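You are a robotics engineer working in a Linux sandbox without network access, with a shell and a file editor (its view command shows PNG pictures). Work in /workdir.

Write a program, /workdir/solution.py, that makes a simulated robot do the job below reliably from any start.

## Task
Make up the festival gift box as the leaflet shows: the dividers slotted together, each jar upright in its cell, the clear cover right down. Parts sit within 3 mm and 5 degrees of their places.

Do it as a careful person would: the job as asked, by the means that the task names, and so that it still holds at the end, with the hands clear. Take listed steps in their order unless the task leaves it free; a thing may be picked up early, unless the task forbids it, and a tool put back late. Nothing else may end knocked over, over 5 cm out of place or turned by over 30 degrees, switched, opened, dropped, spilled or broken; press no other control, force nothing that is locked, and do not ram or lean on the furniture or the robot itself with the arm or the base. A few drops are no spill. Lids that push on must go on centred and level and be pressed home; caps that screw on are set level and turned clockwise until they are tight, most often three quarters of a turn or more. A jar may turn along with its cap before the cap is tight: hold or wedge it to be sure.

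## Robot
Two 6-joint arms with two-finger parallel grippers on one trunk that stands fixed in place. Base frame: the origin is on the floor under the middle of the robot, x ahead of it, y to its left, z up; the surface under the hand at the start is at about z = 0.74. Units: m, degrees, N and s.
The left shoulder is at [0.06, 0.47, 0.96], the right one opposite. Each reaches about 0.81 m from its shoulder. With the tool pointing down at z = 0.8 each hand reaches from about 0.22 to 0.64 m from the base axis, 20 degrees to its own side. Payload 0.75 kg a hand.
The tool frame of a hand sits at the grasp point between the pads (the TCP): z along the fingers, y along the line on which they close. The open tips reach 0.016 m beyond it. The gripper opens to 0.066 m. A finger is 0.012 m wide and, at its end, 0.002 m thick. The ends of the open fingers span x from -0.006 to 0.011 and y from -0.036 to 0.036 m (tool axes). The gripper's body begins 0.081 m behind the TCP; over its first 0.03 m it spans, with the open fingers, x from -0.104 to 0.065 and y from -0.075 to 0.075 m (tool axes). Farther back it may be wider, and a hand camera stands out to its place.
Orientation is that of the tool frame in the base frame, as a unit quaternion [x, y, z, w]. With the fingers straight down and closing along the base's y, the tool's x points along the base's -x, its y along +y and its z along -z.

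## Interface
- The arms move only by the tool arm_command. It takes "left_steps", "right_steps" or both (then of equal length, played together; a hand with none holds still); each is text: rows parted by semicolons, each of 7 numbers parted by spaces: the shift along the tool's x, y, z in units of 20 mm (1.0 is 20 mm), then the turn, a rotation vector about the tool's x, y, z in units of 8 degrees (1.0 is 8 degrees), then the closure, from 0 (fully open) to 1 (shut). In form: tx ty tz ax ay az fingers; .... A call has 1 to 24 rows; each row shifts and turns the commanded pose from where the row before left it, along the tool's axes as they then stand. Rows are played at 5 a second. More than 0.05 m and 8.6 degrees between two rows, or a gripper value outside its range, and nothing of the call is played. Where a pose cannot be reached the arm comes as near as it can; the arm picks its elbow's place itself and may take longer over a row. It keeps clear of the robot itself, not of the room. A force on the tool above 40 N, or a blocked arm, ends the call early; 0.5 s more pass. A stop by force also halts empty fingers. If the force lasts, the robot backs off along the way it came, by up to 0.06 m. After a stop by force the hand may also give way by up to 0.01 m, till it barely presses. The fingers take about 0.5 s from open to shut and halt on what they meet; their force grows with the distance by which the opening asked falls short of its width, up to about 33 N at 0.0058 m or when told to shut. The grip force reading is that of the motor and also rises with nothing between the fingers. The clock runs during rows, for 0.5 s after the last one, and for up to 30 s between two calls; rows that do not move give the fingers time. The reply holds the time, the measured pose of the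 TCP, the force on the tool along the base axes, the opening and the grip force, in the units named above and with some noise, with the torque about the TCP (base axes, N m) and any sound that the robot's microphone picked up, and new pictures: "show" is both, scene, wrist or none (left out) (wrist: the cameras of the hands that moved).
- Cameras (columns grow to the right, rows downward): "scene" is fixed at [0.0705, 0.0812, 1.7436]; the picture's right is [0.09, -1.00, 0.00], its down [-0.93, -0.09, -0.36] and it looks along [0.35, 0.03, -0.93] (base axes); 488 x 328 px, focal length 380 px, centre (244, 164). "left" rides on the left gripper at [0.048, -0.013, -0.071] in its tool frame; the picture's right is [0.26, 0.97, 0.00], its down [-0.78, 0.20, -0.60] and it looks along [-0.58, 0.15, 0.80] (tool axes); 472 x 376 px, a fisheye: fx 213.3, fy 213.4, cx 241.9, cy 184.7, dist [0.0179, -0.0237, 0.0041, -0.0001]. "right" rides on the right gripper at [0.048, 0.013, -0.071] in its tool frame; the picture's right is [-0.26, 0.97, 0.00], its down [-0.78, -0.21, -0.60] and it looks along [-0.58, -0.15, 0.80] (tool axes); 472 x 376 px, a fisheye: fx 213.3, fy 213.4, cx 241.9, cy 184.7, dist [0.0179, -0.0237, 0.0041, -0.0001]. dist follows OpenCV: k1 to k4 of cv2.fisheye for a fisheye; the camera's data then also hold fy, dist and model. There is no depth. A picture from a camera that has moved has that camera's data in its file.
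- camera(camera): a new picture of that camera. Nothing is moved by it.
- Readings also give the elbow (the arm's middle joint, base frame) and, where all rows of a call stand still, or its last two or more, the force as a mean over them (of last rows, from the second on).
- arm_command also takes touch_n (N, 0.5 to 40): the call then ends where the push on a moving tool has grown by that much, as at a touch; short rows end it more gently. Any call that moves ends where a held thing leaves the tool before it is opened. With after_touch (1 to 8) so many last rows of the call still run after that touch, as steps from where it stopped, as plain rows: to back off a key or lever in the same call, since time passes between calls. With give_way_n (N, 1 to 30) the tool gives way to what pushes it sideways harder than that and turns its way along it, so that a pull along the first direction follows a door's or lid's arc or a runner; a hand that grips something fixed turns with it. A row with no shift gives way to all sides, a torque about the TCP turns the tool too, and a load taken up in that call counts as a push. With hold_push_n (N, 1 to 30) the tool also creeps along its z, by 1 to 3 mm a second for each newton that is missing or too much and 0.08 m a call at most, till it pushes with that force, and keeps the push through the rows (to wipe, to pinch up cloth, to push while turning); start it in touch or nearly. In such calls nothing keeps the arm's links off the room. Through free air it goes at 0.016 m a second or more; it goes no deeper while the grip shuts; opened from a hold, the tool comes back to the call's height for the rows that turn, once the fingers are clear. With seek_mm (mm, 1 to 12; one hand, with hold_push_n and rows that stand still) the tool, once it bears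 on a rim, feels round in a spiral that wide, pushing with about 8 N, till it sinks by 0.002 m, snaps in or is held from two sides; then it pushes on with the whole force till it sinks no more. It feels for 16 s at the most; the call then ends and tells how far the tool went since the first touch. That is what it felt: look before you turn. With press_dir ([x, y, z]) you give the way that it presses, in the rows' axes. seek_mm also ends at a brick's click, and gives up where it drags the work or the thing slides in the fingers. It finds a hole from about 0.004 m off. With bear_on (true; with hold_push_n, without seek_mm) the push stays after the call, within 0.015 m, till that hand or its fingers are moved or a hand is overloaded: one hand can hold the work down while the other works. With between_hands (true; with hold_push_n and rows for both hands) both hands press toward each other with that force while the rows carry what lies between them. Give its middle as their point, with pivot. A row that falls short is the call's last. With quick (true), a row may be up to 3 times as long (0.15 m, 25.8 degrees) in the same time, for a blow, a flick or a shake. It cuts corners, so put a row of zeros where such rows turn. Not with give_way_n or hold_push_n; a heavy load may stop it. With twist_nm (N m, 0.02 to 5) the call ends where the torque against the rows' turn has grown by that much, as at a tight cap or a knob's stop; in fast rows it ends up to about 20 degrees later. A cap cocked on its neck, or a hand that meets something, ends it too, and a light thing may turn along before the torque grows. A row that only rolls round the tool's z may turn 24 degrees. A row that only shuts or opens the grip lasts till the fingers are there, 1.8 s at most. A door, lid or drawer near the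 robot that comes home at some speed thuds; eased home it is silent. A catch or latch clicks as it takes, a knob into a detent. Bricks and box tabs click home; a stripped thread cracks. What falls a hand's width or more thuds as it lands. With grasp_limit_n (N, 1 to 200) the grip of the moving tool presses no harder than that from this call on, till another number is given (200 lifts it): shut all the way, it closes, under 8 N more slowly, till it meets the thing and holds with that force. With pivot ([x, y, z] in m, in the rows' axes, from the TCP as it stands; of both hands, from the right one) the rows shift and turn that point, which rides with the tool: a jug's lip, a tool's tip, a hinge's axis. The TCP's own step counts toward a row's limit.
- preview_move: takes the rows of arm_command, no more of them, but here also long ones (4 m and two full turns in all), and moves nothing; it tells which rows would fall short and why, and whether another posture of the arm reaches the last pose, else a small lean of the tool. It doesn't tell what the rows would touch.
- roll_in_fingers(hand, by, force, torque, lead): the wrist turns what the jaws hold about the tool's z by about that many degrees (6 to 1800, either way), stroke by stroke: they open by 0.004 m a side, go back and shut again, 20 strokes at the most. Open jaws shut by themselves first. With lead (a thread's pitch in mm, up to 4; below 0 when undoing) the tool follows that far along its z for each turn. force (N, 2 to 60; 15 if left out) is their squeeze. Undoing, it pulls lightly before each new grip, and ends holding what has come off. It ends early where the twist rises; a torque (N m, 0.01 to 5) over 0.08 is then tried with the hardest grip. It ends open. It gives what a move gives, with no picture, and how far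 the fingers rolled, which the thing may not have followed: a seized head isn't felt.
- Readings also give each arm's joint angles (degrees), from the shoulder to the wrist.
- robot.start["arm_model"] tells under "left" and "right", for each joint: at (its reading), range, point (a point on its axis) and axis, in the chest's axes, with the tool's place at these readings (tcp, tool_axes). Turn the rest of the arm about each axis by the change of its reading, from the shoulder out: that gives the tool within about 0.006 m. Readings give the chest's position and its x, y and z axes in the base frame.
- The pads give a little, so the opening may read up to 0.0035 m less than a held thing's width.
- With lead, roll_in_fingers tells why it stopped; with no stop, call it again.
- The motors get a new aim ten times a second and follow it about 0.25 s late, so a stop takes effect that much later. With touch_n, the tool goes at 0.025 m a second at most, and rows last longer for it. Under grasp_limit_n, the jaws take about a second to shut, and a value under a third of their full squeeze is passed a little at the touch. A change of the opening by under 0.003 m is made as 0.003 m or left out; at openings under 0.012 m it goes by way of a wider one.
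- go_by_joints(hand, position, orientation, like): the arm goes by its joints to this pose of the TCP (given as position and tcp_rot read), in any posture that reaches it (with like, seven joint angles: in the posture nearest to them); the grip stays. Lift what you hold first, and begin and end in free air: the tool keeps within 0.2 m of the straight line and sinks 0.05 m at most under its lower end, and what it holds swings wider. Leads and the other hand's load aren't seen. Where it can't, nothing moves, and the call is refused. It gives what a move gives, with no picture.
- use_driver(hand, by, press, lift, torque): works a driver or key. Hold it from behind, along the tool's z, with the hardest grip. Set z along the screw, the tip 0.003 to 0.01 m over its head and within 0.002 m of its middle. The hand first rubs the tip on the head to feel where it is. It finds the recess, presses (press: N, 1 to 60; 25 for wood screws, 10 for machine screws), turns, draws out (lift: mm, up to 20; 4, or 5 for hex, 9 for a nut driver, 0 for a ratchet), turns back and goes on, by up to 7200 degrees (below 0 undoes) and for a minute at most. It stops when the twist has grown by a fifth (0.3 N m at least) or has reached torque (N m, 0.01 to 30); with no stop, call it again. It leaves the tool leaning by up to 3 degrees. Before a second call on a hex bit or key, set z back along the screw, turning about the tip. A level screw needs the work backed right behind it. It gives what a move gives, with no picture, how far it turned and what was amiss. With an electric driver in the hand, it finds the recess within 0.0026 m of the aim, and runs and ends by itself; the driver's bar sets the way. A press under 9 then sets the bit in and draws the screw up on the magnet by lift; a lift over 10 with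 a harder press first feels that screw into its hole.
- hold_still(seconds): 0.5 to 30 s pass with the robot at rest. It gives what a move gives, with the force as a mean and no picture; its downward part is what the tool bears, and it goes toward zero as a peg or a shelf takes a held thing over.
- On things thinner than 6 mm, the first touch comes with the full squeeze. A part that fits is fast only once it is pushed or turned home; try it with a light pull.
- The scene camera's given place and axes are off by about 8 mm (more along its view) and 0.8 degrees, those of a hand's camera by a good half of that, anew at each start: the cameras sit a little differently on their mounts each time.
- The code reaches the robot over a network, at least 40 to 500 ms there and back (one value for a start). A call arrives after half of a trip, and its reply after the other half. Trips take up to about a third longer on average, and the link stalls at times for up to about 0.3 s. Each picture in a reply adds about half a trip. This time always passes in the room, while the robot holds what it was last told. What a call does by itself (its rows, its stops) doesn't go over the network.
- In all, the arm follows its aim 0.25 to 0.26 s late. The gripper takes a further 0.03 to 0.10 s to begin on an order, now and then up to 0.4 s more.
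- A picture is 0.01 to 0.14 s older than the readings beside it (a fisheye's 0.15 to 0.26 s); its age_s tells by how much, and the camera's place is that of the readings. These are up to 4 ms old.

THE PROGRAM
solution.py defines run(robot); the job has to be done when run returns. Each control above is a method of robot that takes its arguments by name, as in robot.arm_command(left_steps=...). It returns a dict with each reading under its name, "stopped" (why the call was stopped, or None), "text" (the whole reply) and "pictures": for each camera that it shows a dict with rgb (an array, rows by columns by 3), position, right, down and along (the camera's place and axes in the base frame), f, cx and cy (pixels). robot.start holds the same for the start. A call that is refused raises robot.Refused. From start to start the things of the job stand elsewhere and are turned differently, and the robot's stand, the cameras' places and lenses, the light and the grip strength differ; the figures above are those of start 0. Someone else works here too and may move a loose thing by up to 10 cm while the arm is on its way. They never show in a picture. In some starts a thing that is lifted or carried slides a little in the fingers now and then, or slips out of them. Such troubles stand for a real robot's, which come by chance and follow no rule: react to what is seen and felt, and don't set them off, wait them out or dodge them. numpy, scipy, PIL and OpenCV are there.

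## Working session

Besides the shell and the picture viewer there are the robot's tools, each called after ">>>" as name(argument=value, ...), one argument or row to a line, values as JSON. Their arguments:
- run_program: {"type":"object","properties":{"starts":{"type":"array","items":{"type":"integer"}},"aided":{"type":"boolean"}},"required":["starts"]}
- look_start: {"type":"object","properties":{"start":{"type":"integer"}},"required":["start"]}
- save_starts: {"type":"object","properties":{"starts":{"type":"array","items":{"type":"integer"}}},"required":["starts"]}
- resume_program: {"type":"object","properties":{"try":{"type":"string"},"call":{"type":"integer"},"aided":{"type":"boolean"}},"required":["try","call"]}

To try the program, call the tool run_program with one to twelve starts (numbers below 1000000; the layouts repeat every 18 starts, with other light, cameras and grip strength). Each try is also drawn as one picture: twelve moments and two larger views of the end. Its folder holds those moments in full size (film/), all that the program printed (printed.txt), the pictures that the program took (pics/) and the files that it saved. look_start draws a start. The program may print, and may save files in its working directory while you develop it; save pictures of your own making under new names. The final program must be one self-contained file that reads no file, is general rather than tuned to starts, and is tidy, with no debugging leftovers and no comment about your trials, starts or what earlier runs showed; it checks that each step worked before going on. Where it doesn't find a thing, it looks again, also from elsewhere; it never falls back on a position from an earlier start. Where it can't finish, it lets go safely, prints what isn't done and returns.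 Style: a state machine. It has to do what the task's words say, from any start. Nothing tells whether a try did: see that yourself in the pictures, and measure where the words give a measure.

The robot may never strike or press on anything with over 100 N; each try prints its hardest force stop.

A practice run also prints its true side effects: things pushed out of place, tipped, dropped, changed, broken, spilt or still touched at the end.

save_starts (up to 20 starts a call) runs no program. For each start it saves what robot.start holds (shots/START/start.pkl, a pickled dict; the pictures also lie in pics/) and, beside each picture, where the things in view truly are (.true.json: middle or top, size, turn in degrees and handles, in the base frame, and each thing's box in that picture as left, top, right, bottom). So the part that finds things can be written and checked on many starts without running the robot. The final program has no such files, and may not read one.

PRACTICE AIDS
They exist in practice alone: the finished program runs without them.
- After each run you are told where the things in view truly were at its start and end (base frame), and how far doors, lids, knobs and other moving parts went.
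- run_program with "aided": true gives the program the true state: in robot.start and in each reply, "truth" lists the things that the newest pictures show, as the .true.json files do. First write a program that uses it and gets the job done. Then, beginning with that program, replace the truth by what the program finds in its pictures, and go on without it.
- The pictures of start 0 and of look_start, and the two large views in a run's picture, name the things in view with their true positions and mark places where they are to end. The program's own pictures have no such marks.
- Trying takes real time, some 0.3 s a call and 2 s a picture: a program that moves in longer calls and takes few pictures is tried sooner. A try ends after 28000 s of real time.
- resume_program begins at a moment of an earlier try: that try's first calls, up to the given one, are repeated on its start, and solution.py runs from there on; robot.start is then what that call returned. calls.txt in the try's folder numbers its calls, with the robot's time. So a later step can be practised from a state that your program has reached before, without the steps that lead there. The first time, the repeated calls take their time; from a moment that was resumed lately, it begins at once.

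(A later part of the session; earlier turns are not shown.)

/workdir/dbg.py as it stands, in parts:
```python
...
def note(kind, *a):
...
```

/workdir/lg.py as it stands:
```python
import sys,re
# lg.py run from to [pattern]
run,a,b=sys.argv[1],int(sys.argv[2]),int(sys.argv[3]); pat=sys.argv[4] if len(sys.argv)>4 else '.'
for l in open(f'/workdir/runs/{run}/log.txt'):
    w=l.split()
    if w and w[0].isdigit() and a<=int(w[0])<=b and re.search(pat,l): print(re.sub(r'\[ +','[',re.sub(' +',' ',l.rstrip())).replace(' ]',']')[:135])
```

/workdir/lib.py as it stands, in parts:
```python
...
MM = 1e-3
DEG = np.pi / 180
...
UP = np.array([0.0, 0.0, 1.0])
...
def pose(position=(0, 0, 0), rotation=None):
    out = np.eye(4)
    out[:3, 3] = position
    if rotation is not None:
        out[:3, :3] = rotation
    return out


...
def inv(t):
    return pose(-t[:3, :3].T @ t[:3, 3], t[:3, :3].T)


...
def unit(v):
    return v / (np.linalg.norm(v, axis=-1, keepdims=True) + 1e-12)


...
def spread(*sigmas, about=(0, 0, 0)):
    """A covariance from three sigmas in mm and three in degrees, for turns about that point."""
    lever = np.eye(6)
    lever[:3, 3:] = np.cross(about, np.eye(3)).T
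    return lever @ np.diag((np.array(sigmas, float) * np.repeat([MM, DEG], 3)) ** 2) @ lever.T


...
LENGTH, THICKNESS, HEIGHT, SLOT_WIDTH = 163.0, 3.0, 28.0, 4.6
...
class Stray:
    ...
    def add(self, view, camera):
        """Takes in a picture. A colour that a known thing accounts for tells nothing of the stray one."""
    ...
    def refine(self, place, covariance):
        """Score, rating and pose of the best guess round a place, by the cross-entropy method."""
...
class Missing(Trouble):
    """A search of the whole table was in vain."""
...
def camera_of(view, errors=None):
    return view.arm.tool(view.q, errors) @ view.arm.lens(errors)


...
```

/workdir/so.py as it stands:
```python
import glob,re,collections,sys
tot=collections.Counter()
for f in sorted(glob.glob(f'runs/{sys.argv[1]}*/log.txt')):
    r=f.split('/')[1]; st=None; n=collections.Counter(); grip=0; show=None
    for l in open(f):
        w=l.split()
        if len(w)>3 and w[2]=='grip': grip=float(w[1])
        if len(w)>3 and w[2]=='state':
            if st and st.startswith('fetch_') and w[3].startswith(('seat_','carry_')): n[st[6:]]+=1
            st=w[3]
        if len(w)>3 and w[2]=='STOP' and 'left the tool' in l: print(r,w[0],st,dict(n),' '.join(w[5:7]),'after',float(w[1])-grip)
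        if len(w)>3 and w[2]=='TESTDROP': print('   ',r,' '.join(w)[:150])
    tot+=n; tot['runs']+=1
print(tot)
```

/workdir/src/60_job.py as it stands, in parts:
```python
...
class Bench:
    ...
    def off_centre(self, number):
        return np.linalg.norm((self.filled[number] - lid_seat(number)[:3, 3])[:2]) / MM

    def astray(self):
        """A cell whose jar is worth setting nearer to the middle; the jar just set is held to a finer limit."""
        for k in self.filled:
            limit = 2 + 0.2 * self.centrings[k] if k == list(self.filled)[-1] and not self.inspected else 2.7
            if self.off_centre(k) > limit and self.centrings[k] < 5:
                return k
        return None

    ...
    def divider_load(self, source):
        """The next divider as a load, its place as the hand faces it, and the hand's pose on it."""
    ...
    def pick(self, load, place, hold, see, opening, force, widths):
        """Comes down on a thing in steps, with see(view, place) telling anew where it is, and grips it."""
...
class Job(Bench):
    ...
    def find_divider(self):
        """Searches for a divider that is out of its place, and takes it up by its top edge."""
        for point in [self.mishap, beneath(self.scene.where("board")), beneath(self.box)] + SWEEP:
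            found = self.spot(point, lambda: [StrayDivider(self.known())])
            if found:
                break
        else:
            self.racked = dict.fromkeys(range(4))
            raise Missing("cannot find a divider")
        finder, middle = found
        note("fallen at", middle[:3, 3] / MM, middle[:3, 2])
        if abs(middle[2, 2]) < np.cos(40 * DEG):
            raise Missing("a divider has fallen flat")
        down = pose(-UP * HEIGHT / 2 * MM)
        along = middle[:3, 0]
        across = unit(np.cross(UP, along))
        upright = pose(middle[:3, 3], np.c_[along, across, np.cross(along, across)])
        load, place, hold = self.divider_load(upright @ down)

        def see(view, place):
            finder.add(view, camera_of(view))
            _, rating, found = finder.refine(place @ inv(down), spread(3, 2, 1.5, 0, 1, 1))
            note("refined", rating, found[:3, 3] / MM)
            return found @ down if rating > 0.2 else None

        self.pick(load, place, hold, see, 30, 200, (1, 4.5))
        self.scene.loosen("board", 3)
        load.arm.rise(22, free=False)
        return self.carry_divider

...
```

>>> run_program(
  starts=[2001,2002,2005,2009,2015,2029,2037,1004],
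  aided=true,
)

```text
start 2001: the program ran to its end; ended at 1022 s after 623 calls; force stops 0; side effects: none; picture: runs/043_start2001/film.png
truly, at the start (base frame, m): gift box middle [0.464, 0.083, 0.757], turned -92.0 degrees; card divider middle [0.283, -0.185, 0.764], turned -82.0 degrees; card divider middle [0.318, -0.18, 0.764], turned -82.0 degrees; card divider middle [0.353, -0.176, 0.764], turned -82.0 degrees; card divider middle [0.387, -0.171, 0.764], turned -82.0 degrees; aloo sev jar middle [0.389, 0.345, 0.77], turned -106.0 degrees; ratlami sev jar middle [0.445, 0.423, 0.77], turned -69.0 degrees; aloo sev jar middle [0.311, 0.401, 0.77], turned -82.0 degrees; ratlami sev jar middle [0.333, 0.267, 0.77], turned -95.0 degrees; gathiya jar middle [0.468, 0.289, 0.77], turned -58.0 degrees; ratlami sev jar middle [0.456, 0.356, 0.77], turned -71.0 degrees; aloo sev jar middle [0.322, 0.334, 0.77], turned -84.0 degrees; ratlami sev jar middle [0.4, 0.278, 0.77], turned -97.0 degrees; aloo sev jar middle [0.378, 0.412, 0.77], turned -60.0 degrees; clear cover middle [0.504, -0.154, 0.789], turned -82.0 degrees; jar tray middle [0.389, 0.345, 0.746], turned -81.0 degrees
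truly, at the end (base frame, m): gift box middle [0.348, 0.042, 0.757], turned -81.0 degrees; card divider middle [0.344, 0.067, 0.759], turned -171.0 degrees; card divider middle [0.352, 0.016, 0.759], turned -171.0 degrees; card divider middle [0.322, 0.037, 0.759], turned -81.0 degrees; card divider middle [0.374, 0.046, 0.759], turned -81.0 degrees; aloo sev jar middle [0.306, -0.018, 0.771], turned -103.0 degrees; ratlami sev jar middle [0.34, 0.092, 0.771], turned -70.0 degrees; aloo sev jar middle [0.287, 0.088, 0.771], turned -84.0 degrees; ratlami sev jar middle [0.356, -0.011, 0.771], turned -93.0 degrees; gathiya jar middle [0.347, 0.043, 0.771], turned -63.0 degrees; ratlami sev jar middle [0.296, 0.032, 0.771], turned -69.0 degrees; aloo sev jar middle [0.408, 0.001, 0.771], turned -87.0 degrees; ratlami sev jar middle [0.401, 0.051, 0.771], turned -95.0 degrees; aloo sev jar middle [0.392, 0.103, 0.771], turned -57.0 degrees; clear cover middle [0.348, 0.042, 0.784], turned -81.0 degrees; jar tray middle [0.389, 0.345, 0.746], turned -81.0 degrees
Setback: test drop
Setback: test drop
The gift box is made up.
real 1290 cpu 92

start 2002: the program ran to its end; ended at 952 s after 544 calls; force stops 0; side effects: none; picture: runs/043_start2002/film.png
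truly, at the start (base frame, m): gift box middle [0.474, 0.037, 0.757], turned -169.0 degrees; card divider middle [0.281, -0.219, 0.764], turned -91.0 degrees; card divider middle [0.316, -0.22, 0.764], turned -91.0 degrees; card divider middle [0.351, -0.221, 0.764], turned -91.0 degrees; card divider middle [0.386, -0.222, 0.764], turned -91.0 degrees; aloo sev jar middle [0.382, 0.282, 0.77], turned -117.0 degrees; ratlami sev jar middle [0.452, 0.347, 0.77], turned -80.0 degrees; aloo sev jar middle [0.316, 0.352, 0.77], turned -93.0 degrees; ratlami sev jar middle [0.311, 0.216, 0.77], turned -106.0 degrees; gathiya jar middle [0.447, 0.211, 0.77], turned -69.0 degrees; ratlami sev jar middle [0.45, 0.279, 0.77], turned -82.0 degrees; aloo sev jar middle [0.314, 0.284, 0.77], turned -95.0 degrees; ratlami sev jar middle [0.379, 0.214, 0.77], turned -108.0 degrees; aloo sev jar middle [0.384, 0.35, 0.77], turned -71.0 degrees; clear cover middle [0.504, -0.225, 0.789], turned -91.0 degrees; jar tray middle [0.382, 0.282, 0.746], turned -92.0 degrees
truly, at the end (base frame, m): gift box middle [0.347, 0.03, 0.757], turned -179.0 degrees; card divider middle [0.347, 0.056, 0.759], turned -179.0 degrees; card divider middle [0.348, 0.004, 0.759], turned -179.0 degrees; card divider middle [0.321, 0.03, 0.759], turned -89.0 degrees; card divider middle [0.374, 0.03, 0.759], turned -89.0 degrees; aloo sev jar middle [0.4, -0.022, 0.771], turned -121.0 degrees; ratlami sev jar middle [0.346, 0.084, 0.771], turned -77.0 degrees; aloo sev jar middle [0.294, 0.083, 0.771], turned -93.0 degrees; ratlami sev jar middle [0.4, 0.031, 0.771], turned -105.0 degrees; gathiya jar middle [0.347, 0.03, 0.771], turned -71.0 degrees; ratlami sev jar middle [0.294, 0.03, 0.771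], turned -80.0 degrees; aloo sev jar middle [0.294, -0.022, 0.771], turned -93.0 degrees; ratlami sev jar middle [0.348, -0.023, 0.771], turned -103.0 degrees; aloo sev jar middle [0.4, 0.086, 0.771], turned -76.0 degrees; clear cover middle [0.348, 0.031, 0.784], turned -89.0 degrees; jar tray middle [0.382, 0.282, 0.746], turned -92.0 degrees
Setback: test drop
Setback: test drop
The gift box is made up.
real 1194 cpu 83

start 2005: the program ran to its end; ended at 1231 s after 573 calls; force stops 0; side effects: none; picture: runs/043_start2005/film.png
truly, at the start (base frame, m): gift box middle [0.461, 0.075, 0.757], turned -86.0 degrees; card divider middle [0.263, -0.179, 0.764], turned -86.0 degrees; card divider middle [0.298, -0.176, 0.764], turned -86.0 degrees; card divider middle [0.333, -0.174, 0.764], turned -86.0 degrees; card divider middle [0.368, -0.172, 0.764], turned -86.0 degrees; aloo sev jar middle [0.402, 0.327, 0.77], turned -113.0 degrees; ratlami sev jar middle [0.467, 0.397, 0.77], turned -76.0 degrees; aloo sev jar middle [0.331, 0.392, 0.77], turned -89.0 degrees; ratlami sev jar middle [0.337, 0.256, 0.77], turned -102.0 degrees; gathiya jar middle [0.473, 0.261, 0.77], turned -65.0 degrees; ratlami sev jar middle [0.47, 0.329, 0.77], turned -78.0 degrees; aloo sev jar middle [0.334, 0.324, 0.77], turned -91.0 degrees; ratlami sev jar middle [0.405, 0.259, 0.77], turned -104.0 degrees; aloo sev jar middle [0.399, 0.394, 0.77], turned -67.0 degrees; clear cover middle [0.493, -0.25, 0.789], turned 87.0 degrees; divider board middle [0.413, -0.169, 0.749], turned -86.0 degrees
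truly, at the end (base frame, m): gift box middle [0.338, 0.039, 0.757], turned -84.0 degrees; card divider middle [0.336, 0.066, 0.759], turned -174.0 degrees; card divider middle [0.341, 0.013, 0.759], turned -174.0 degrees; card divider middle [0.312, 0.036, 0.759], turned -84.0 degrees; card divider middle [0.364, 0.042, 0.759], turned -84.0 degrees; aloo sev jar middle [0.396, -0.008, 0.771], turned -109.0 degrees; ratlami sev jar middle [0.332, 0.094, 0.771], turned -75.0 degrees; aloo sev jar middle [0.279, 0.088, 0.771], turned -98.0 degrees; ratlami sev jar middle [0.343, -0.013, 0.771], turned -103.0 degrees; gathiya jar middle [0.338, 0.039, 0.771], turned -68.0 degrees; ratlami sev jar middle [0.284, 0.034, 0.771], turned -72.0 degrees; aloo sev jar middle [0.29, -0.019, 0.771], turned -92.0 degrees; ratlami sev jar middle [0.391, 0.045, 0.771], turned -101.0 degrees; aloo sev jar middle [0.384, 0.1, 0.771], turned -65.0 degrees; clear cover middle [0.338, 0.04, 0.784], turned 96.0 degrees; jar tray middle [0.402, 0.327, 0.746], turned -88.0 degrees
Setback: a thing is not where it was
Setback: the left arm was stopped: stopped in row 6 (left hand): the held thing left the tool; the commanded pose is now the measured one
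Setback: test drop
Setback: test drop
The gift box is made up.
real 1436 cpu 101

start 2009: the program ran to its end; ended at 1254 s after 585 calls; force stops 0; side effects: none; picture: runs/043_start2009/film.png
truly, at the start (base frame, m): gift box middle [0.538, 0.042, 0.757], turned -92.0 degrees; card divider middle [0.327, -0.183, 0.764], turned -98.0 degrees; card divider middle [0.362, -0.188, 0.764], turned -98.0 degrees; card divider middle [0.397, -0.193, 0.764], turned -98.0 degrees; card divider middle [0.431, -0.198, 0.764], turned -98.0 degrees; aloo sev jar middle [0.444, 0.299, 0.77], turned -112.0 degrees; ratlami sev jar middle [0.508, 0.371, 0.77], turned -75.0 degrees; aloo sev jar middle [0.372, 0.364, 0.77], turned -88.0 degrees; ratlami sev jar middle [0.379, 0.228, 0.77], turned -101.0 degrees; gathiya jar middle [0.515, 0.235, 0.77], turned -64.0 degrees; ratlami sev jar middle [0.512, 0.303, 0.77], turned -77.0 degrees; aloo sev jar middle [0.376, 0.296, 0.77], turned -90.0 degrees; ratlami sev jar middle [0.447, 0.231, 0.77], turned -103.0 degrees; aloo sev jar middle [0.44, 0.367, 0.77], turned -66.0 degrees; clear cover middle [0.569, -0.27, 0.788], turned -16.0 degrees; divider board middle [0.476, -0.205, 0.749], turned -98.0 degrees
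truly, at the end (base frame, m): gift box middle [0.394, 0.039, 0.757], turned -83.0 degrees; card divider middle [0.391, 0.065, 0.759], turned -173.0 degrees; card divider middle [0.397, 0.013, 0.759], turned -173.0 degrees; card divider middle [0.367, 0.036, 0.759], turned -83.0 degrees; card divider middle [0.42, 0.042, 0.759], turned -83.0 degrees; aloo sev jar middle [0.453, -0.006, 0.771], turned -116.0 degrees; ratlami sev jar middle [0.387, 0.092, 0.771], turned -70.0 degrees; aloo sev jar middle [0.335, 0.085, 0.771], turned -88.0 degrees; ratlami sev jar middle [0.4, -0.014, 0.771], turned -102.0 degrees; gathiya jar middle [0.394, 0.039, 0.771], turned -65.0 degrees; ratlami sev jar middle [0.341, 0.033, 0.771], turned -74.0 degrees; aloo sev jar middle [0.347, -0.021, 0.771], turned -90.0 degrees; ratlami sev jar middle [0.446, 0.048, 0.771], turned -98.0 degrees; aloo sev jar middle [0.439, 0.101, 0.771], turned -63.0 degrees; clear cover middle [0.395, 0.04, 0.784], turned 7.0 degrees; jar tray middle [0.444, 0.299, 0.746], turned -87.0 degrees
Setback: test drop
Setback: test drop
Setback: the right arm was stopped: stopped in row 7 (right hand): the held thing left the tool; the commanded pose is now the measured one
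The gift box is made up.
real 1487 cpu 89

start 2015: the program ran to its end; ended at 1267 s after 725 calls; force stops 0; side effects: none; picture: runs/043_start2015/film.png
truly, at the start (base frame, m): gift box middle [0.514, 0.08, 0.757], turned -5.0 degrees; card divider middle [0.331, -0.16, 0.764], turned -90.0 degrees; card divider middle [0.366, -0.16, 0.764], turned -90.0 degrees; card divider middle [0.401, -0.16, 0.764], turned -90.0 degrees; card divider middle [0.436, -0.16, 0.764], turned -90.0 degrees; aloo sev jar middle [0.465, 0.334, 0.77], turned -109.0 degrees; ratlami sev jar middle [0.525, 0.409, 0.77], turned -72.0 degrees; aloo sev jar middle [0.39, 0.394, 0.77], turned -85.0 degrees; ratlami sev jar middle [0.405, 0.258, 0.77], turned -98.0 degrees; gathiya jar middle [0.54, 0.274, 0.77], turned -61.0 degrees; ratlami sev jar middle [0.533, 0.341, 0.77], turned -74.0 degrees; aloo sev jar middle [0.397, 0.326, 0.77], turned -87.0 degrees; ratlami sev jar middle [0.473, 0.266, 0.77], turned -100.0 degrees; aloo sev jar middle [0.457, 0.401, 0.77], turned -63.0 degrees; clear cover middle [0.554, -0.16, 0.789], turned -90.0 degrees; jar tray middle [0.465, 0.334, 0.746], turned -84.0 degrees
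truly, at the end (base frame, m): gift box middle [0.415, 0.074, 0.757], turned -4.0 degrees; card divider middle [0.417, 0.1, 0.759], turned -4.0 degrees; card divider middle [0.413, 0.047, 0.759], turned 176.0 degrees; card divider middle [0.389, 0.076, 0.759], turned -94.0 degrees; card divider middle [0.441, 0.072, 0.759], turned -94.0 degrees; aloo sev jar middle [0.358, 0.025, 0.771], turned -109.0 degrees; ratlami sev jar middle [0.417, 0.127, 0.771], turned -73.0 degrees; aloo sev jar middle [0.365, 0.13, 0.771], turned -81.0 degrees; ratlami sev jar middle [0.411, 0.021, 0.771], turned -95.0 degrees; gathiya jar middle [0.415, 0.074, 0.771], turned -58.0 degrees; ratlami sev jar middle [0.362, 0.079, 0.771], turned -77.0 degrees; aloo sev jar middle [0.463, 0.017, 0.771], turned -82.0 degrees; ratlami sev jar middle [0.467, 0.07, 0.771], turned -103.0 degrees; aloo sev jar middle [0.471, 0.123, 0.771], turned -61.0 degrees; clear cover middle [0.415, 0.074, 0.784], turned -94.0 degrees; jar tray middle [0.465, 0.334, 0.746], turned -84.0 degrees
Setback: the divider does not enter its groove
Setback: the divider does not enter its groove
Setback: the divider does not enter its groove
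Setback: test drop
Setback: test drop
Setback: the right arm was stopped: stopped in row 8 (right hand): the held thing left the tool; the commanded pose is now the measured one
The gift box is made up.
real 1657 cpu 110

start 2029: the program ran to its end; ended at 974 s after 589 calls; force stops 0; side effects: none; picture: runs/043_start2029/film.png
truly, at the start (base frame, m): gift box middle [0.456, 0.04, 0.757], turned -90.0 degrees; card divider middle [0.283, -0.182, 0.764], turned -92.0 degrees; card divider middle [0.318, -0.183, 0.764], turned -92.0 degrees; card divider middle [0.353, -0.184, 0.764], turned -92.0 degrees; card divider middle [0.388, -0.185, 0.764], turned -92.0 degrees; aloo sev jar middle [0.424, 0.279, 0.77], turned -114.0 degrees; ratlami sev jar middle [0.491, 0.347, 0.77], turned -77.0 degrees; aloo sev jar middle [0.355, 0.346, 0.77], turned -90.0 degrees; ratlami sev jar middle [0.356, 0.21, 0.77], turned -103.0 degrees; gathiya jar middle [0.492, 0.211, 0.77], turned -66.0 degrees; ratlami sev jar middle [0.492, 0.279, 0.77], turned -79.0 degrees; aloo sev jar middle [0.356, 0.278, 0.77], turned -92.0 degrees; ratlami sev jar middle [0.424, 0.211, 0.77], turned -105.0 degrees; aloo sev jar middle [0.423, 0.347, 0.77], turned -68.0 degrees; clear cover middle [0.506, -0.189, 0.789], turned -92.0 degrees; jar tray middle [0.424, 0.279, 0.746], turned -89.0 degrees
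truly, at the end (base frame, m): gift box middle [0.355, 0.024, 0.757], turned -88.0 degrees; card divider middle [0.354, 0.051, 0.759], turned -178.0 degrees; card divider middle [0.356, -0.002, 0.759], turned -178.0 degrees; card divider middle [0.328, 0.023, 0.759], turned -88.0 degrees; card divider middle [0.382, 0.025, 0.759], turned -88.0 degrees; aloo sev jar middle [0.41, -0.027, 0.771], turned -109.0 degrees; ratlami sev jar middle [0.353, 0.077, 0.771], turned -74.0 degrees; aloo sev jar middle [0.299, 0.076, 0.771], turned -91.0 degrees; ratlami sev jar middle [0.357, -0.029, 0.771], turned -105.0 degrees; gathiya jar middle [0.355, 0.023, 0.771], turned -68.0 degrees; ratlami sev jar middle [0.301, 0.023, 0.771], turned -78.0 degrees; aloo sev jar middle [0.302, -0.03, 0.771], turned -92.0 degrees; ratlami sev jar middle [0.409, 0.028, 0.771], turned -102.0 degrees; aloo sev jar middle [0.407, 0.079, 0.771], turned -73.0 degrees; clear cover middle [0.355, 0.025, 0.784], turned -88.0 degrees; jar tray middle [0.424, 0.279, 0.746], turned -89.0 degrees
Setback: a thing is not where it was
Setback: test drop
Setback: test drop
The gift box is made up.
real 1208 cpu 85

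start 2037: the program ran to its end; ended at 1221 s after 621 calls; force stops 0; side effects: none; picture: runs/043_start2037/film.png
truly, at the start (base frame, m): gift box middle [0.464, 0.083, 0.757], turned -92.0 degrees; card divider middle [0.283, -0.185, 0.764], turned -82.0 degrees; card divider middle [0.318, -0.18, 0.764], turned -82.0 degrees; card divider middle [0.353, -0.176, 0.764], turned -82.0 degrees; card divider middle [0.387, -0.171, 0.764], turned -82.0 degrees; aloo sev jar middle [0.389, 0.345, 0.77], turned -106.0 degrees; ratlami sev jar middle [0.445, 0.423, 0.77], turned -69.0 degrees; aloo sev jar middle [0.311, 0.401, 0.77], turned -82.0 degrees; ratlami sev jar middle [0.333, 0.267, 0.77], turned -95.0 degrees; gathiya jar middle [0.468, 0.289, 0.77], turned -58.0 degrees; ratlami sev jar middle [0.456, 0.356, 0.77], turned -71.0 degrees; aloo sev jar middle [0.322, 0.334, 0.77], turned -84.0 degrees; ratlami sev jar middle [0.4, 0.278, 0.77], turned -97.0 degrees; aloo sev jar middle [0.378, 0.412, 0.77], turned -60.0 degrees; clear cover middle [0.504, -0.154, 0.789], turned -82.0 degrees; jar tray middle [0.389, 0.345, 0.746], turned -81.0 degrees
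truly, at the end (base frame, m): gift box middle [0.343, 0.046, 0.757], turned -83.0 degrees; card divider middle [0.34, 0.072, 0.759], turned -173.0 degrees; card divider middle [0.346, 0.02, 0.759], turned -173.0 degrees; card divider middle [0.317, 0.042, 0.759], turned -83.0 degrees; card divider middle [0.369, 0.049, 0.759], turned -83.0 degrees; aloo sev jar middle [0.295, -0.014, 0.771], turned -104.0 degrees; ratlami sev jar middle [0.336, 0.099, 0.771], turned -75.0 degrees; aloo sev jar middle [0.282, 0.092, 0.771], turned -89.0 degrees; ratlami sev jar middle [0.349, -0.007, 0.771], turned -94.0 degrees; gathiya jar middle [0.342, 0.046, 0.771], turned -53.0 degrees; ratlami sev jar middle [0.29, 0.039, 0.771], turned -67.0 degrees; aloo sev jar middle [0.401, 0.0, 0.771], turned -86.0 degrees; ratlami sev jar middle [0.395, 0.053, 0.771], turned -97.0 degrees; aloo sev jar middle [0.388, 0.104, 0.771], turned -62.0 degrees; clear cover middle [0.343, 0.046, 0.784], turned -83.0 degrees; jar tray middle [0.389, 0.345, 0.746], turned -81.0 degrees
Setback: test drop
Setback: test drop
The gift box is made up.
real 1437 cpu 91

start 1004: the program ran to its end; ended at 969 s after 563 calls; force stops 0; side effects: none; picture: runs/043_start1004/film.png
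truly, at the start (base frame, m): gift box middle [0.493, 0.009, 0.757], turned -91.0 degrees; card divider middle [0.268, -0.236, 0.764], turned -86.0 degrees; card divider middle [0.303, -0.233, 0.764], turned -86.0 degrees; card divider middle [0.337, -0.231, 0.764], turned -86.0 degrees; card divider middle [0.372, -0.228, 0.764], turned -86.0 degrees; aloo sev jar middle [0.402, 0.293, 0.77], turned -115.0 degrees; ratlami sev jar middle [0.471, 0.361, 0.77], turned -78.0 degrees; aloo sev jar middle [0.335, 0.361, 0.77], turned -91.0 degrees; ratlami sev jar middle [0.334, 0.225, 0.77], turned -104.0 degrees; gathiya jar middle [0.469, 0.213, 0.77], turned -82.0 degrees; ratlami sev jar middle [0.47, 0.293, 0.77], turned -80.0 degrees; aloo sev jar middle [0.334, 0.293, 0.77], turned -93.0 degrees; ratlami sev jar middle [0.402, 0.225, 0.77], turned -106.0 degrees; aloo sev jar middle [0.403, 0.361, 0.77], turned -69.0 degrees; clear cover middle [0.54, -0.306, 0.787], turned 88.0 degrees; jar tray middle [0.402, 0.293, 0.746], turned -90.0 degrees
truly, at the end (base frame, m): gift box middle [0.331, 0.037, 0.757], turned -89.0 degrees; card divider middle [0.331, 0.064, 0.759], turned -179.0 degrees; card divider middle [0.332, 0.01, 0.759], turned -179.0 degrees; card divider middle [0.304, 0.037, 0.759], turned -89.0 degrees; card divider middle [0.357, 0.037, 0.759], turned -89.0 degrees; aloo sev jar middle [0.385, -0.015, 0.771], turned -112.0 degrees; ratlami sev jar middle [0.33, 0.091, 0.771], turned -78.0 degrees; aloo sev jar middle [0.278, 0.09, 0.771], turned -95.0 degrees; ratlami sev jar middle [0.333, -0.016, 0.771], turned -104.0 degrees; gathiya jar middle [0.33, 0.036, 0.771], turned -147.0 degrees; ratlami sev jar middle [0.277, 0.037,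 0.771], turned -81.0 degrees; aloo sev jar middle [0.277, -0.018, 0.771], turned -99.0 degrees; ratlami sev jar middle [0.384, 0.038, 0.771], turned -105.0 degrees; aloo sev jar middle [0.383, 0.092, 0.771], turned -66.0 degrees; clear cover middle [0.331, 0.038, 0.784], turned 91.0 degrees; jar tray middle [0.402, 0.293, 0.746], turned -90.0 degrees
Setback: a thing is not where it was
Setback: test drop
Setback: test drop
The gift box is made up.
real 1206 cpu 97
```

```bash
cd /workdir; python3 chk.py 043 | cut -c1-200; python3 so.py 043 | cut -c1-170; for r in runs/043*; do echo $r $(grep -c "state uncover" $r/log.txt) $(grep -c "state put_back" $r/log.txt); done
```

```text
runs/043_start1004 div 4 max 0.8 | jars 9 max 1.9 mean 1.0 | cover 1.0 | angle 0 tilt 0
runs/043_start2001 div 4 max 1.3 | jars 9 max 3.4 mean 1.7 | cover 0.0 | angle 0 tilt 0
runs/043_start2002 div 4 max 0.8 | jars 9 max 2.3 mean 1.0 | cover 1.4 | angle 0 tilt 0
runs/043_start2005 div 4 max 0.9 | jars 9 max 2.8 mean 1.2 | cover 1.0 | angle 0 tilt 0
runs/043_start2009 div 4 max 0.6 | jars 9 max 3.0 mean 1.1 | cover 1.4 | angle 0 tilt 0
runs/043_start2015 div 4 max 0.6 | jars 9 max 1.7 mean 0.9 | cover 0.0 | angle 0 tilt 0
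runs/043_start2029 div 4 max 0.6 | jars 9 max 2.3 mean 1.0 | cover 1.0 | angle 0 tilt 0
runs/043_start2037 div 4 max 0.9 | jars 9 max 1.9 mean 1.1 | cover 0.0 | angle 0 tilt 0
    043_start1004 453 752 TESTDROP 0.45 [335.4 31.4 740. 0.2] [([0.428, -0.144, 0.791], 95.0, 5)]
    043_start1004 480 813 TESTDROP 0.74 [335.2 31.9 740. 0.2] [([0.356, -0.033, 0.815], 88.0, 17)]
    043_start2001 488 759 TESTDROP 0.93 [356.6 32.7 740. 7.4] [([0.367, 0.03, 0.811], -82.0, 14)]
    043_start2001 569 912 TESTDROP 0.24 [357.1 33.1 740. 7.4] [([0.472, -0.103, 0.802], -76.0, 8)]
    043_start2002 446 742 TESTDROP 0.68 [348.3 25.5 740. 0.5] [([0.384, -0.051, 0.818], -88.0, 19)]
    043_start2002 491 840 TESTDROP 1.0 [347.9 26. 740. 0.3] [([0.354, 0.03, 0.798], -89.0, 9)]
043_start2005 414 seat_jar {'divider': 4, 'jar': 9} row 6 after 5.0
    043_start2005 494 1034 TESTDROP 0.29 [342. 38.5 740. 5.7] [([0.452, -0.15, 0.794], 99.0, 3)]
    043_start2005 521 1106 TESTDROP 0.7 [341.5 39. 740. 5.7] [([0.357, -0.022, 0.81], 96.0, 9)]
    043_start2009 455 933 TESTDROP 0.35 [395.6 35.7 740. 7.1] [([0.511, -0.168, 0.793], -8.0, 3)]
    043_start2009 482 1006 TESTDROP 0.39 [395.1 36.7 740. 7.1] [([0.474, -0.055, 0.819], -9.0, 14)]
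043_start2009 499 put_back {'divider': 4, 'jar': 9, 'cover': 2} row 7 after 6.0
    043_start2015 610 1012 TESTDROP 0.99 [414.3 76.2 740. -3.7] [([0.424, 0.064, 0.812], -97.0, 12)]
    043_start2015 653 1109 TESTDROP 0.19 [414.1 76.6 740. -3.6] [([0.525, -0.114, 0.794], -89.0, 3)]
043_start2015 669 uncover {'divider': 4, 'jar': 9, 'cover': 2} row 8 after 3.0
    043_start2029 487 766 TESTDROP 0.69 [357.8 23.5 740. 2.6] [([0.407, -0.05, 0.821], -88.0, 15)]
    043_start2029 533 861 TESTDROP 0.63 [357.1 23.8 740. 2.5] [([0.416, -0.062, 0.819], -89.0, 15)]
    043_start2037 450 844 TESTDROP 0.28 [352.7 36.5 740. 5.6] [([0.423, -0.082, 0.816], -85.0, 14)]
    043_start2037 490 942 TESTDROP 0.96 [351.9 36.8 740. 5.6] [([0.361, 0.029, 0.811], -83.0, 15)]
Counter({'jar': 73, 'divider': 32, 'cover': 24, 'runs': 8})
runs/043_start1004 1 1
runs/043_start2001 2 2
runs/043_start2002 2 2
runs/043_start2005 1 1
runs/043_start2009 2 2
runs/043_start2015 3 2
runs/043_start2029 2 2
runs/043_start2037 2 2
```

View /workdir/runs/043_start2001/film.png

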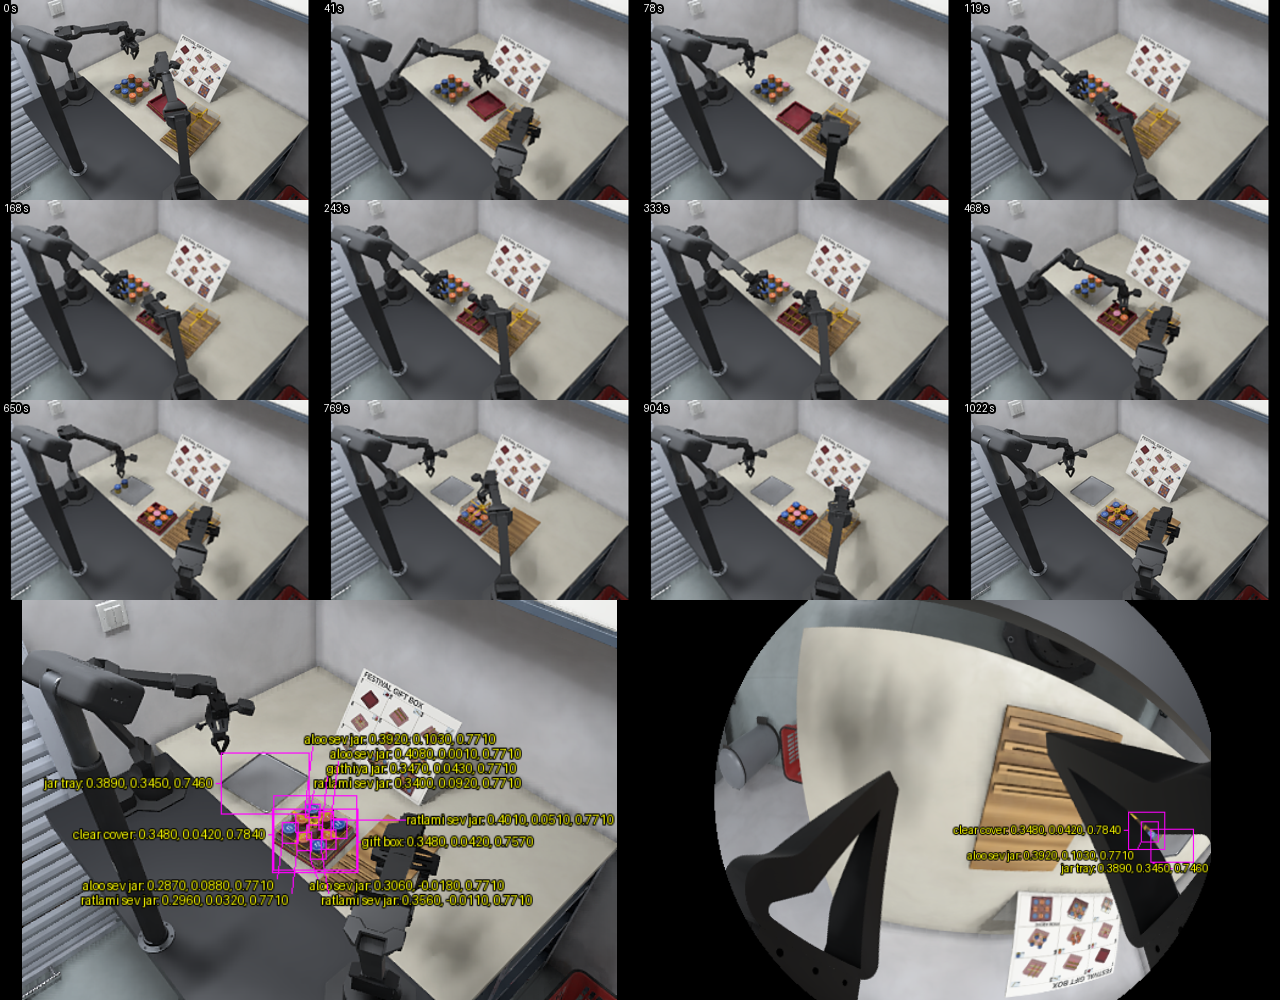

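```bash
cd /workdir && cat chk.py; for s in 2001 2005 2009 2002; do echo $s; grep -E " inspect \[|centre_jar|TESTDROP" runs/043_start$s/log.txt | cut -c1-150; done
```

```text
import sys,glob,os
from dv import *
def offsets(box,yaw,divs,jars,cover):
    """mm; divs (x,y,z,yaw), jars (paint,x,y,z), cover (x,y,z,yaw)"""
    B=inv(flat(box[0],box[1],0,wrap(yaw,90)*DEG)); out=[]
    seats=np.array([(0,GROOVE_AT),(0,-GROOVE_AT),(GROOVE_AT,0),(-GROOVE_AT,0)]); used=set(); d=[]
    for x,y,z,a in divs:
        e=np.linalg.norm(apply(B,(x,y,0))[:2]-seats,axis=1); used.add(e.argmin()); d.append(np.hypot(e.min(),z-759))
    j=[]; cells=set()
    for p,x,y,z in jars:
        q=apply(B,(x,y,0))[:2]; c=np.round(q/(2*GROOVE_AT)); cells.add(tuple(c))
        j.append(np.hypot(np.linalg.norm(q-c*2*GROOVE_AT),z-771) if 'gra'[int(np.abs(c).sum())]==p else 99)
    c=np.linalg.norm(np.array(cover[:3])-[box[0],box[1],784])
    ang=max(abs(wrap(a-yaw,90)) for a in [v[3] for v in divs]+[cover[3]])
    return 'div %d max %.1f | jars %d max %.1f mean %.1f | cover %.1f | angle %.0f'%(len(used),max(d),len(cells),max(j),np.mean(j),c,ang)
if __name__=='__main__':
  for run in sorted(glob.glob(f'runs/{sys.argv[1]}_*')):
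    T=rec(os.path.basename(run))[-1]['truth']; g=lambda n:[t for t in T if n in t['name'] and 'tray' not in t['name'] and 'board' not in t['name']]
    m=lambda t:np.array(t['centre'])*1000
    try: print(run,offsets(m(g('gift')[0]),g('gift')[0]['yaw'],[(*m(t),t['yaw']) for t in g('card')],[(t['name'][0],*m(t)) for t in g('jar')],(*m(g('cover')[0]),g('cover')[0]['yaw'])),'tilt',max(min(t['tilt'],180-t['tilt']) for t in T))
    except Exception as e: print(run,'?',e)
2001
474 731 inspect [-0.5  1.2 -0.1 -0.2  0.7  0.2  0.2 -0.9  0.6  0.   0.6 -0.   0.2  0.9  0.7  0.5 -0.2  0.7]
488 759 TESTDROP 0.93 [356.6  32.7 740.    7.4] [([0.367, 0.03, 0.811], -82.0, 14)]
518 824 inspect [-0.6  1.1 -0.2 -0.3  0.7  0.1  3.4 -1.6  0.7 -2.5  0.5 -0.1  2.1  0.1  0.7 -3.1 -0.1  2.1]
518 824 state centre_jar
535 852 state centre_jar
556 888 inspect [-0.7  1.1 -0.3 -0.3  0.7  0.1  0.7 -2.5  0.5 -0.2  2.1  0.  -0.1  2.1  0.2 -1.4  0.9  0.2]
569 912 TESTDROP 0.24 [357.1  33.1 740.    7.4] [([0.472, -0.103, 0.802], -76.0, 8)]
596 972 inspect [-0.7  1.1 -0.3 -0.3  0.6 -0.   0.7 -2.5 -0.2  2.7  2.   0.  -0.1  2.1  0.1 -1.4  0.9  0.1]
2005
405 818 inspect [-0.2 -0.1 -0.2  0.1 -0.1  0.3 -0.4 -0.1 -0.1  1.5 -0.5  0.  -0.6 -0.1 -0.3  1.1]
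456 952 inspect [-0.2 -0.2 -0.3 -0.1 -0.1  0.3 -0.5 -0.1 -0.2  1.4 -0.5 -0.1 -0.7 -0.3 -0.3  1. ]
481 1004 inspect [-0.3 -0.3 -0.3 -0.1 -0.1  0.2 -0.5 -0.2 -0.2  1.3 -0.6 -0.1 -0.7 -0.3 -0.4  0.9 -0.2 -0.2]
494 1034 TESTDROP 0.29 [342.   38.5 740.    5.7] [([0.452, -0.15, 0.794], 99.0, 3)]
507 1073 inspect [-0.3 -0.4 -0.3 -0.1 -0.2  0.1 -0.5 -0.3 -0.2  1.3 -0.6 -0.3 -0.8 -0.3 -0.3  0.9 -0.2 -0.3]
521 1106 TESTDROP 0.7 [341.5  39.  740.    5.7] [([0.357, -0.022, 0.81], 96.0, 9)]
548 1174 inspect [-0.2 -0.5 -0.3 -0.2 -0.1 -0.1 -1.1 -0.4 -0.2  1.3 -0.7 -0.3 -0.6 -0.4 -1.   2.  -0.3  1.5]
2009
437 891 inspect [ 0.7 -0.3  0.5 -1.   0.4 -0.8 -0.2  0.7  0.5  0.1 -0.4 -0.3 -0.2 -0.7 -0.2  0.3  0.1 -0.3]
455 933 TESTDROP 0.35 [395.6  35.7 740.    7.1] [([0.511, -0.168, 0.793], -8.0, 3)]
468 974 inspect [ 0.6 -0.3  0.4 -1.1  0.4 -0.9 -0.3  0.7  0.5  0.  -0.5 -0.4 -0.3 -0.8 -0.2  0.3  0.  -0.3]
482 1006 TESTDROP 0.39 [395.1  36.7 740.    7.1] [([0.474, -0.055, 0.819], -9.0, 14)]
533 1131 inspect [ 0.6 -0.5 -3.1 -1.3 -0.2  1.8 -0.3  0.6  0.5 -0.2 -0.3 -0.2 -0.5 -0.9  0.3  2.   0.1 -0.4]
533 1131 state centre_jar
558 1191 inspect [ 0.6 -0.6 -0.1  1.9 -0.3  0.5  0.5 -0.2 -0.3 -0.2 -1.  -1.4  0.3  2.1  0.  -0.5 -1.  -1.2]
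2002
432 713 inspect [-0.4 -0.  -0.2 -0.3 -0.2 -0.4 -0.3  0.6 -0.6  0.7 -0.8  0.1 -0.4 -0.   0.4  1.6 -0.1  0.6]
446 742 TESTDROP 0.68 [348.3  25.5 740.    0.5] [([0.384, -0.051, 0.818], -88.0, 19)]
476 808 inspect [-0.4 -0.1 -0.2 -0.4 -0.3 -0.4 -0.3  0.5 -0.6  0.7 -0.7 -0.1 -1.9  0.3  0.4  1.7 -0.2  0.5]
491 840 TESTDROP 1.0 [347.9  26.  740.    0.3] [([0.354, 0.03, 0.798], -89.0, 9)]
520 905 inspect [-0.5 -0.3 -0.1 -0.4 -0.3 -0.7 -0.3  0.4 -0.6  0.6 -0.6 -0.2 -1.6  0.5  0.3  1.7 -0.2  0.5]
```

```bash
cd /workdir && python3 - <<'E'
import glob,re,numpy as np
m=[]
for f in sorted(glob.glob('runs/0[2-4]*/log.txt')):
    if int(f[5:8])<28: continue
    for l in open(f):
        if 'TESTDROP' in l: break
        if ' inspect [' in l:
            v=np.array(l.split('[')[1].split(']')[0].split(),float).reshape(-1,2)
            if len(v)==9: m.append(np.linalg.norm(v,axis=1).max()); break
print(len(m),np.sort(m).round(1))
E
python3 lg.py 042_start2016 30 60 'see|state|TROUBLE|fallen|STOP|grip' | head -30; grep camera runs/042_start2016/calls.txt | awk '$1>40 && $1<60 {printf "%s ", $1}'
```

```text
29 [1.1 1.1 1.2 1.3 1.3 1.3 1.3 1.3 1.3 1.3 1.3 1.4 1.4 1.5 1.5 1.5 1.6 1.6
 1.6 1.6 1.6 1.6 1.7 1.7 1.7 1.7 1.7 1.8 1.9]
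38 92 grip 2.3
39 94 state carry_divider
40 97 STOP stopped in row 9 (right hand): the held thing left the tool; the commanded pose is now the measured one t: 97.3 | left_posit
40 97 TROUBLE the right arm was stopped: stopped in row 9 (right hand): the held thing left the tool; the commanded pose is now the mea
40 97 state recover
44 105 see r Cover: sh 0.59 sup 131 sur 0.1 [1.71 1.14 0.3 -0.1 -0.57 0.32] [509.1 -226.2 750.3 6.3]
44 105 see r Cover: sh 0.38 sup 80 sur 8.4 [7.91 3.71 -8.69 1.01 7.18 1.88] [465. -240.5 776.3 7.9]
46 110 see r Cover: sh 0.62 sup 103 sur 0.2 [1.79 0.25 0.62 -0.41 -0.9 -0.12] [509.2 -227.1 750.6 5.9]
46 110 see r Cover: sh 0.37 sup 62 sur 10.5 [8.1 2.9 -12.99 -0.12 7.74 0.21] [477.8 -248.8 772. 6.2]
48 117 see r Cover: sh 0.60 sup 90 sur 0.2 [1.84 -0.18 -0.41 -0.3 -0.82 0.44] [511.8 -227.5 749.6 6.4]
48 117 see r Cover: sh 0.37 sup 54 sur 7.4 [7.66 0.62 -8.52 0.02 6.88 0.8] [465.1 -233.6 776.5 6.8]
48 117 state find_divider
50 124 see r Cover: sh 0.54 sup 77 sur 0.2 [-2.27 -2.12 1.56 -0.08 -0.32 0.29] [508. -227.3 751.6 6.3]
50 124 see r Cover: sh 0.22 sup 37 sur 1.9 [-0.68 3.55 1.63 -0.06 -3.88 0.05] [451.5 -276.5 786.6 6.1]
53 131 see r Cover: sh 0.26 sup 54 sur 0.3 [-3.14 0.16 2.47 0.47 0.38 -0.61] [334.4 -237.3 752.5 -0.6]
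53 131 see r Cover: sh 0.23 sup 46 sur 11.6 [15.99 -0.3 -16.99 -0.3 5.2 -1.14] [311. -237.8 768. -1.2]
55 136 see r Cover: sh 0.58 sup 130 sur 0.1 [1.7 1.08 -0.73 -0.18 -0.8 0.23] [511.6 -226.2 749.3 6.2]
55 136 see r Cover: sh 0.42 sup 80 sur 8.9 [7.52 5.93 -8.65 1.07 7.28 2.14] [464.4 -240.8 776.4 8.2]
55 136 fallen gold 0.92 [248.9 -321.69 749.81] [0.68 0.29 0.67]
55 136 fallen at [248.9 -321.69 749.81] [0.68 0.29 0.67]
55 136 TROUBLE a divider has fallen flat
55 136 state recover
59 148 see r Cover: sh 0.59 sup 130 sur 0.1 [-1.93 0.2 1.61 -0.29 -0.29 0.23] [508.1 -227.5 751.6 6.2]
59 148 see r Cover: sh 0.38 sup 82 sur 8.9 [8.92 7.4 -9.75 1.37 6.45 2.72] [468.1 -241.7 775.3 8.8]
59 148 state pull_box
59 148 state next_part
59 148 state fetch_divider
44 46 48 50 53 55 59 
```

```bash
cd /workdir && python3 - <<'E'
p='src/60_job.py'; s=open(p).read()
def rep(a,b):
    global s
    assert s.count(a)==1,(s.count(a),a)
    s=s.replace(a,b)
rep('''        """A cell whose jar is worth setting nearer to the middle; the jar just set is held to a finer limit."""
        for k in self.filled:
            limit = 2 + 0.2 * self.centrings[k] if k == list(self.filled)[-1] and not self.inspected else 2.7
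            if self.off_centre(k) > limit and self.centrings[k] < 5:
''','''        """A cell whose jar is worth setting nearer to the middle."""
        for k in self.filled:
            if self.off_centre(k) > 2.1 + 0.15 * self.centrings[k] and self.centrings[k] < 5:
''')
rep('''        """Searches for a divider that is out of its place, and takes it up by its top edge."""''',
    '''        """Searches for a divider that is out of its place and grips its top edge, which rights one that leans."""''')
rep('''        if abs(middle[2, 2]) < np.cos(40 * DEG):
            raise Missing("a divider has fallen flat")
        down = pose(-UP * HEIGHT / 2 * MM)
        along = middle[:3, 0]
        across = unit(np.cross(UP, along))
        upright = pose(middle[:3, 3], np.c_[along, across, np.cross(along, across)])
        load, place, hold = self.divider_load(upright @ down)

        def see(view, place):
            finder.add(view, camera_of(view))
            _, rating, found = finder.refine(place @ inv(down), spread(3, 2, 1.5, 0, 1, 1))
            note("refined", rating, found[:3, 3] / MM)
            return found @ down if rating > 0.2 else None

        self.pick(load, place, hold, see, 30, 200, (1, 4.5))
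''','''        if abs(middle[2, 2]) < np.cos(60 * DEG):
            raise Missing("a divider has fallen flat")
        along = middle[:3, 0]
        across = unit(np.cross(UP, along))
        upright = pose(middle[:3, 3], np.c_[along, across, np.cross(along, across)])
        load, place, hold = self.divider_load(upright @ pose(-UP * abs(middle[2, 2]) * HEIGHT / 2 * MM))
        righted = inv(middle) @ place

        def see(view, place):
            finder.add(view, camera_of(view))
            _, rating, found = finder.refine(place @ inv(righted), spread(3, 2, 1.5, 0, 1, 1))
            note("refined", rating, found[:3, 3] / MM)
            return found @ righted if rating > 0.2 else None

        self.pick(load, place, hold, see, 34, 200, (1, 4.5))
''')
open(p,'w').write(s)
E
cat only_div.py test_ddrop2.py; python3 lg.py 042_start2015 36 62 'state|TROUBLE|fallen|STOP|grip|move'; grep -h -B3 -A2 "left the tool" runs/042_start2016/log.txt runs/042_start2015/log.txt runs/033_start239/log.txt runs/028_start14/log.txt | grep STOP | cut -c100-330
```

```text
Job.fetch_jar = lambda s: None
Job.undone = lambda s: [] if len(s.seated) == 4 else ["dividers"]
DONE = set()
_seatd = Job.seat_divider
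def seat_divider(s):
    load = s.load; arm = load.arm; n = load.number
    if n in DONE: return _seatd(s)
    DONE.add(n)
    rng = np.random.RandomState(int(abs(s.start['left_ft_force'][0] * 1000 + s.box[0, 3] * 1e5)) + n)
    place = arm.tool() @ load.held
    t = pose(place[:3, 0] * rng.uniform(-0.02, 0.02) + UP * (rng.uniform(-0.012, 0.0) if n < 3 else rng.uniform(0, 0.04))) @ arm.tool()
    arm.move(arm.within_reach(t)); arm.grip(8); s.arms[0].robot.hold_still(seconds=1.0)
    v = arm.view()
    note('DDROP', n, [(t['centre'], t['yaw'], t['tilt']) for t in v.truth if 'card' in t['name']])
    arm.rise(20); arm.grip(0); raise Trouble('test drop')
Job.seat_divider = seat_divider
Job.fetch_jar = lambda s: s.finish
37 86 grip 2.1
38 88 move l C 22 [331.1 -104.5 805.9] err [0.01 -0.15 3.54] [-0.21 -0.15 0.16] F [-3.8, 5.7, -0.6]
38 88 state carry_divider
39 90 STOP stopped in row 6 (left hand): the held thing left the tool; the commanded pose is now the measured one t: 90.2 | left_positi
39 90 TROUBLE the left arm was stopped: stopped in row 6 (left hand): the held thing left the tool; the commanded pose is now the measu
39 90 state recover
41 93 move l C 5 [327.2 -108.4 905.3] err [-1.77 -1.78 11.48] [-1.33 0.14 0.03] F [-0.5, 1.4, 0.2]
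42 96 move l 53 [318.3 -59.9 922.9] err [-3.48 -2.67 6.42] [-1.29 0.25 -0.15] F [3.3, -7.2, 2.0]
44 101 move l 34 [288.7 -70.9 921.4] err [0.84 0.43 6.66] [-0.28 0.05 0.25] F [-3.6, 10.6, -2.4]
46 108 move l 76 [357.7 -45.6 908.4] err [-1.26 -0.43 -2.26] [-0.04 0.1 -0.18] F [-5.6, 7.4, -3.1]
47 108 state find_divider
49 115 move l 414 [270.7 352.2 975.] err [0.7 -0.27 -5.02] [-0.75 0.7 0.18] F [2.9, -2.7, -0.6]
50 120 move r 207 [354.7 -182.9 895.3] err [-1.07 2.66 4.78] [0.22 -0.14 0.37] F [-0.8, 0.0, -0.3]
53 128 move r 118 [248.9 -128.2 892.9] err [-0.7 1.62 2.33] [0.71 -0.33 0.28] F [-1.3, -0.9, 0.2]
55 133 move r 76 [323.8 -138.3 908.1] err [0.81 -1.68 -1.46] [-0.02 0.47 -0.26] F [-1.2, -1.4, -1.5]
56 133 fallen gold 0.72 [333.66 -142.96 769.62] [0.05 -0.05 1.]
56 133 fallen at [333.66 -142.96 769.62] [0.05 -0.05 1.]
57 143 move r 232 [270.1 -353.4 976.8] err [0.13 -0.85 -3.17] [-0.4 0.81 0.34] F [1.9, 1.9, -1.0]
59 151 move l 465 [329.7 -95.9 865.5] err [-3.06 -2.43 8.09] [0.14 -1.03 -0.02] F [0.8, 0.4, -1.0]
61 154 move l 51 [325.6 -96.3 816.6] err [-7.6 -3.46 1.67] [0.2 0.31 -0.94] F [-5.0, 8.9, -0.7]
62 155 move l 9 [332.7 -94. 817.3] err [-0.56 -1.16 2.4] [-0.37 -0.24 0.17] F [-0.2, -0.9, -0.6]
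he measured one t: 97.3 | left_position: [0.267, 0.3555, 0.9764] | left_tcp_rot: [0.202, 0.979, -0.002, -0.008] | left_ft_force: [0.4, 0.4, -0.5] | left_moment: [-0.04, 0.07, 0.01] | left_gripper_width: 0.0657 | left_gripper_force:
e measured one t: 90.2 | left_position: [0.3305, -0.1094, 0.8929] | left_tcp_rot: [0.666, 0.709, -0.177, 0.15] | left_ft_force: [-1.2, 1.8, -0.7] | left_moment: [-0.03, -0.05, 0.01] | left_gripper_width: 0.0 | left_gripper_force: 2
the measured one t: 164.7 | left_position: [0.2737, 0.1711, 0.9326] | left_tcp_rot: [0.343, 0.893, -0.105, 0.273] | left_ft_force: [-0.2, 0.7, 0.1] | left_moment: [0.02, 0.04, -0.01] | left_gripper_width: 0.0657 | left_gripper_forc
the measured one t: 167.2 | left_position: [0.2191, 0.1971, 0.9253] | left_tcp_rot: [0.424, 0.863, -0.084, 0.263] | left_ft_force: [0.3, 0.0, 0.4] | left_moment: [0.01, 0.03, 0.04] | left_gripper_width: 0.0655 | left_gripper_force:
```

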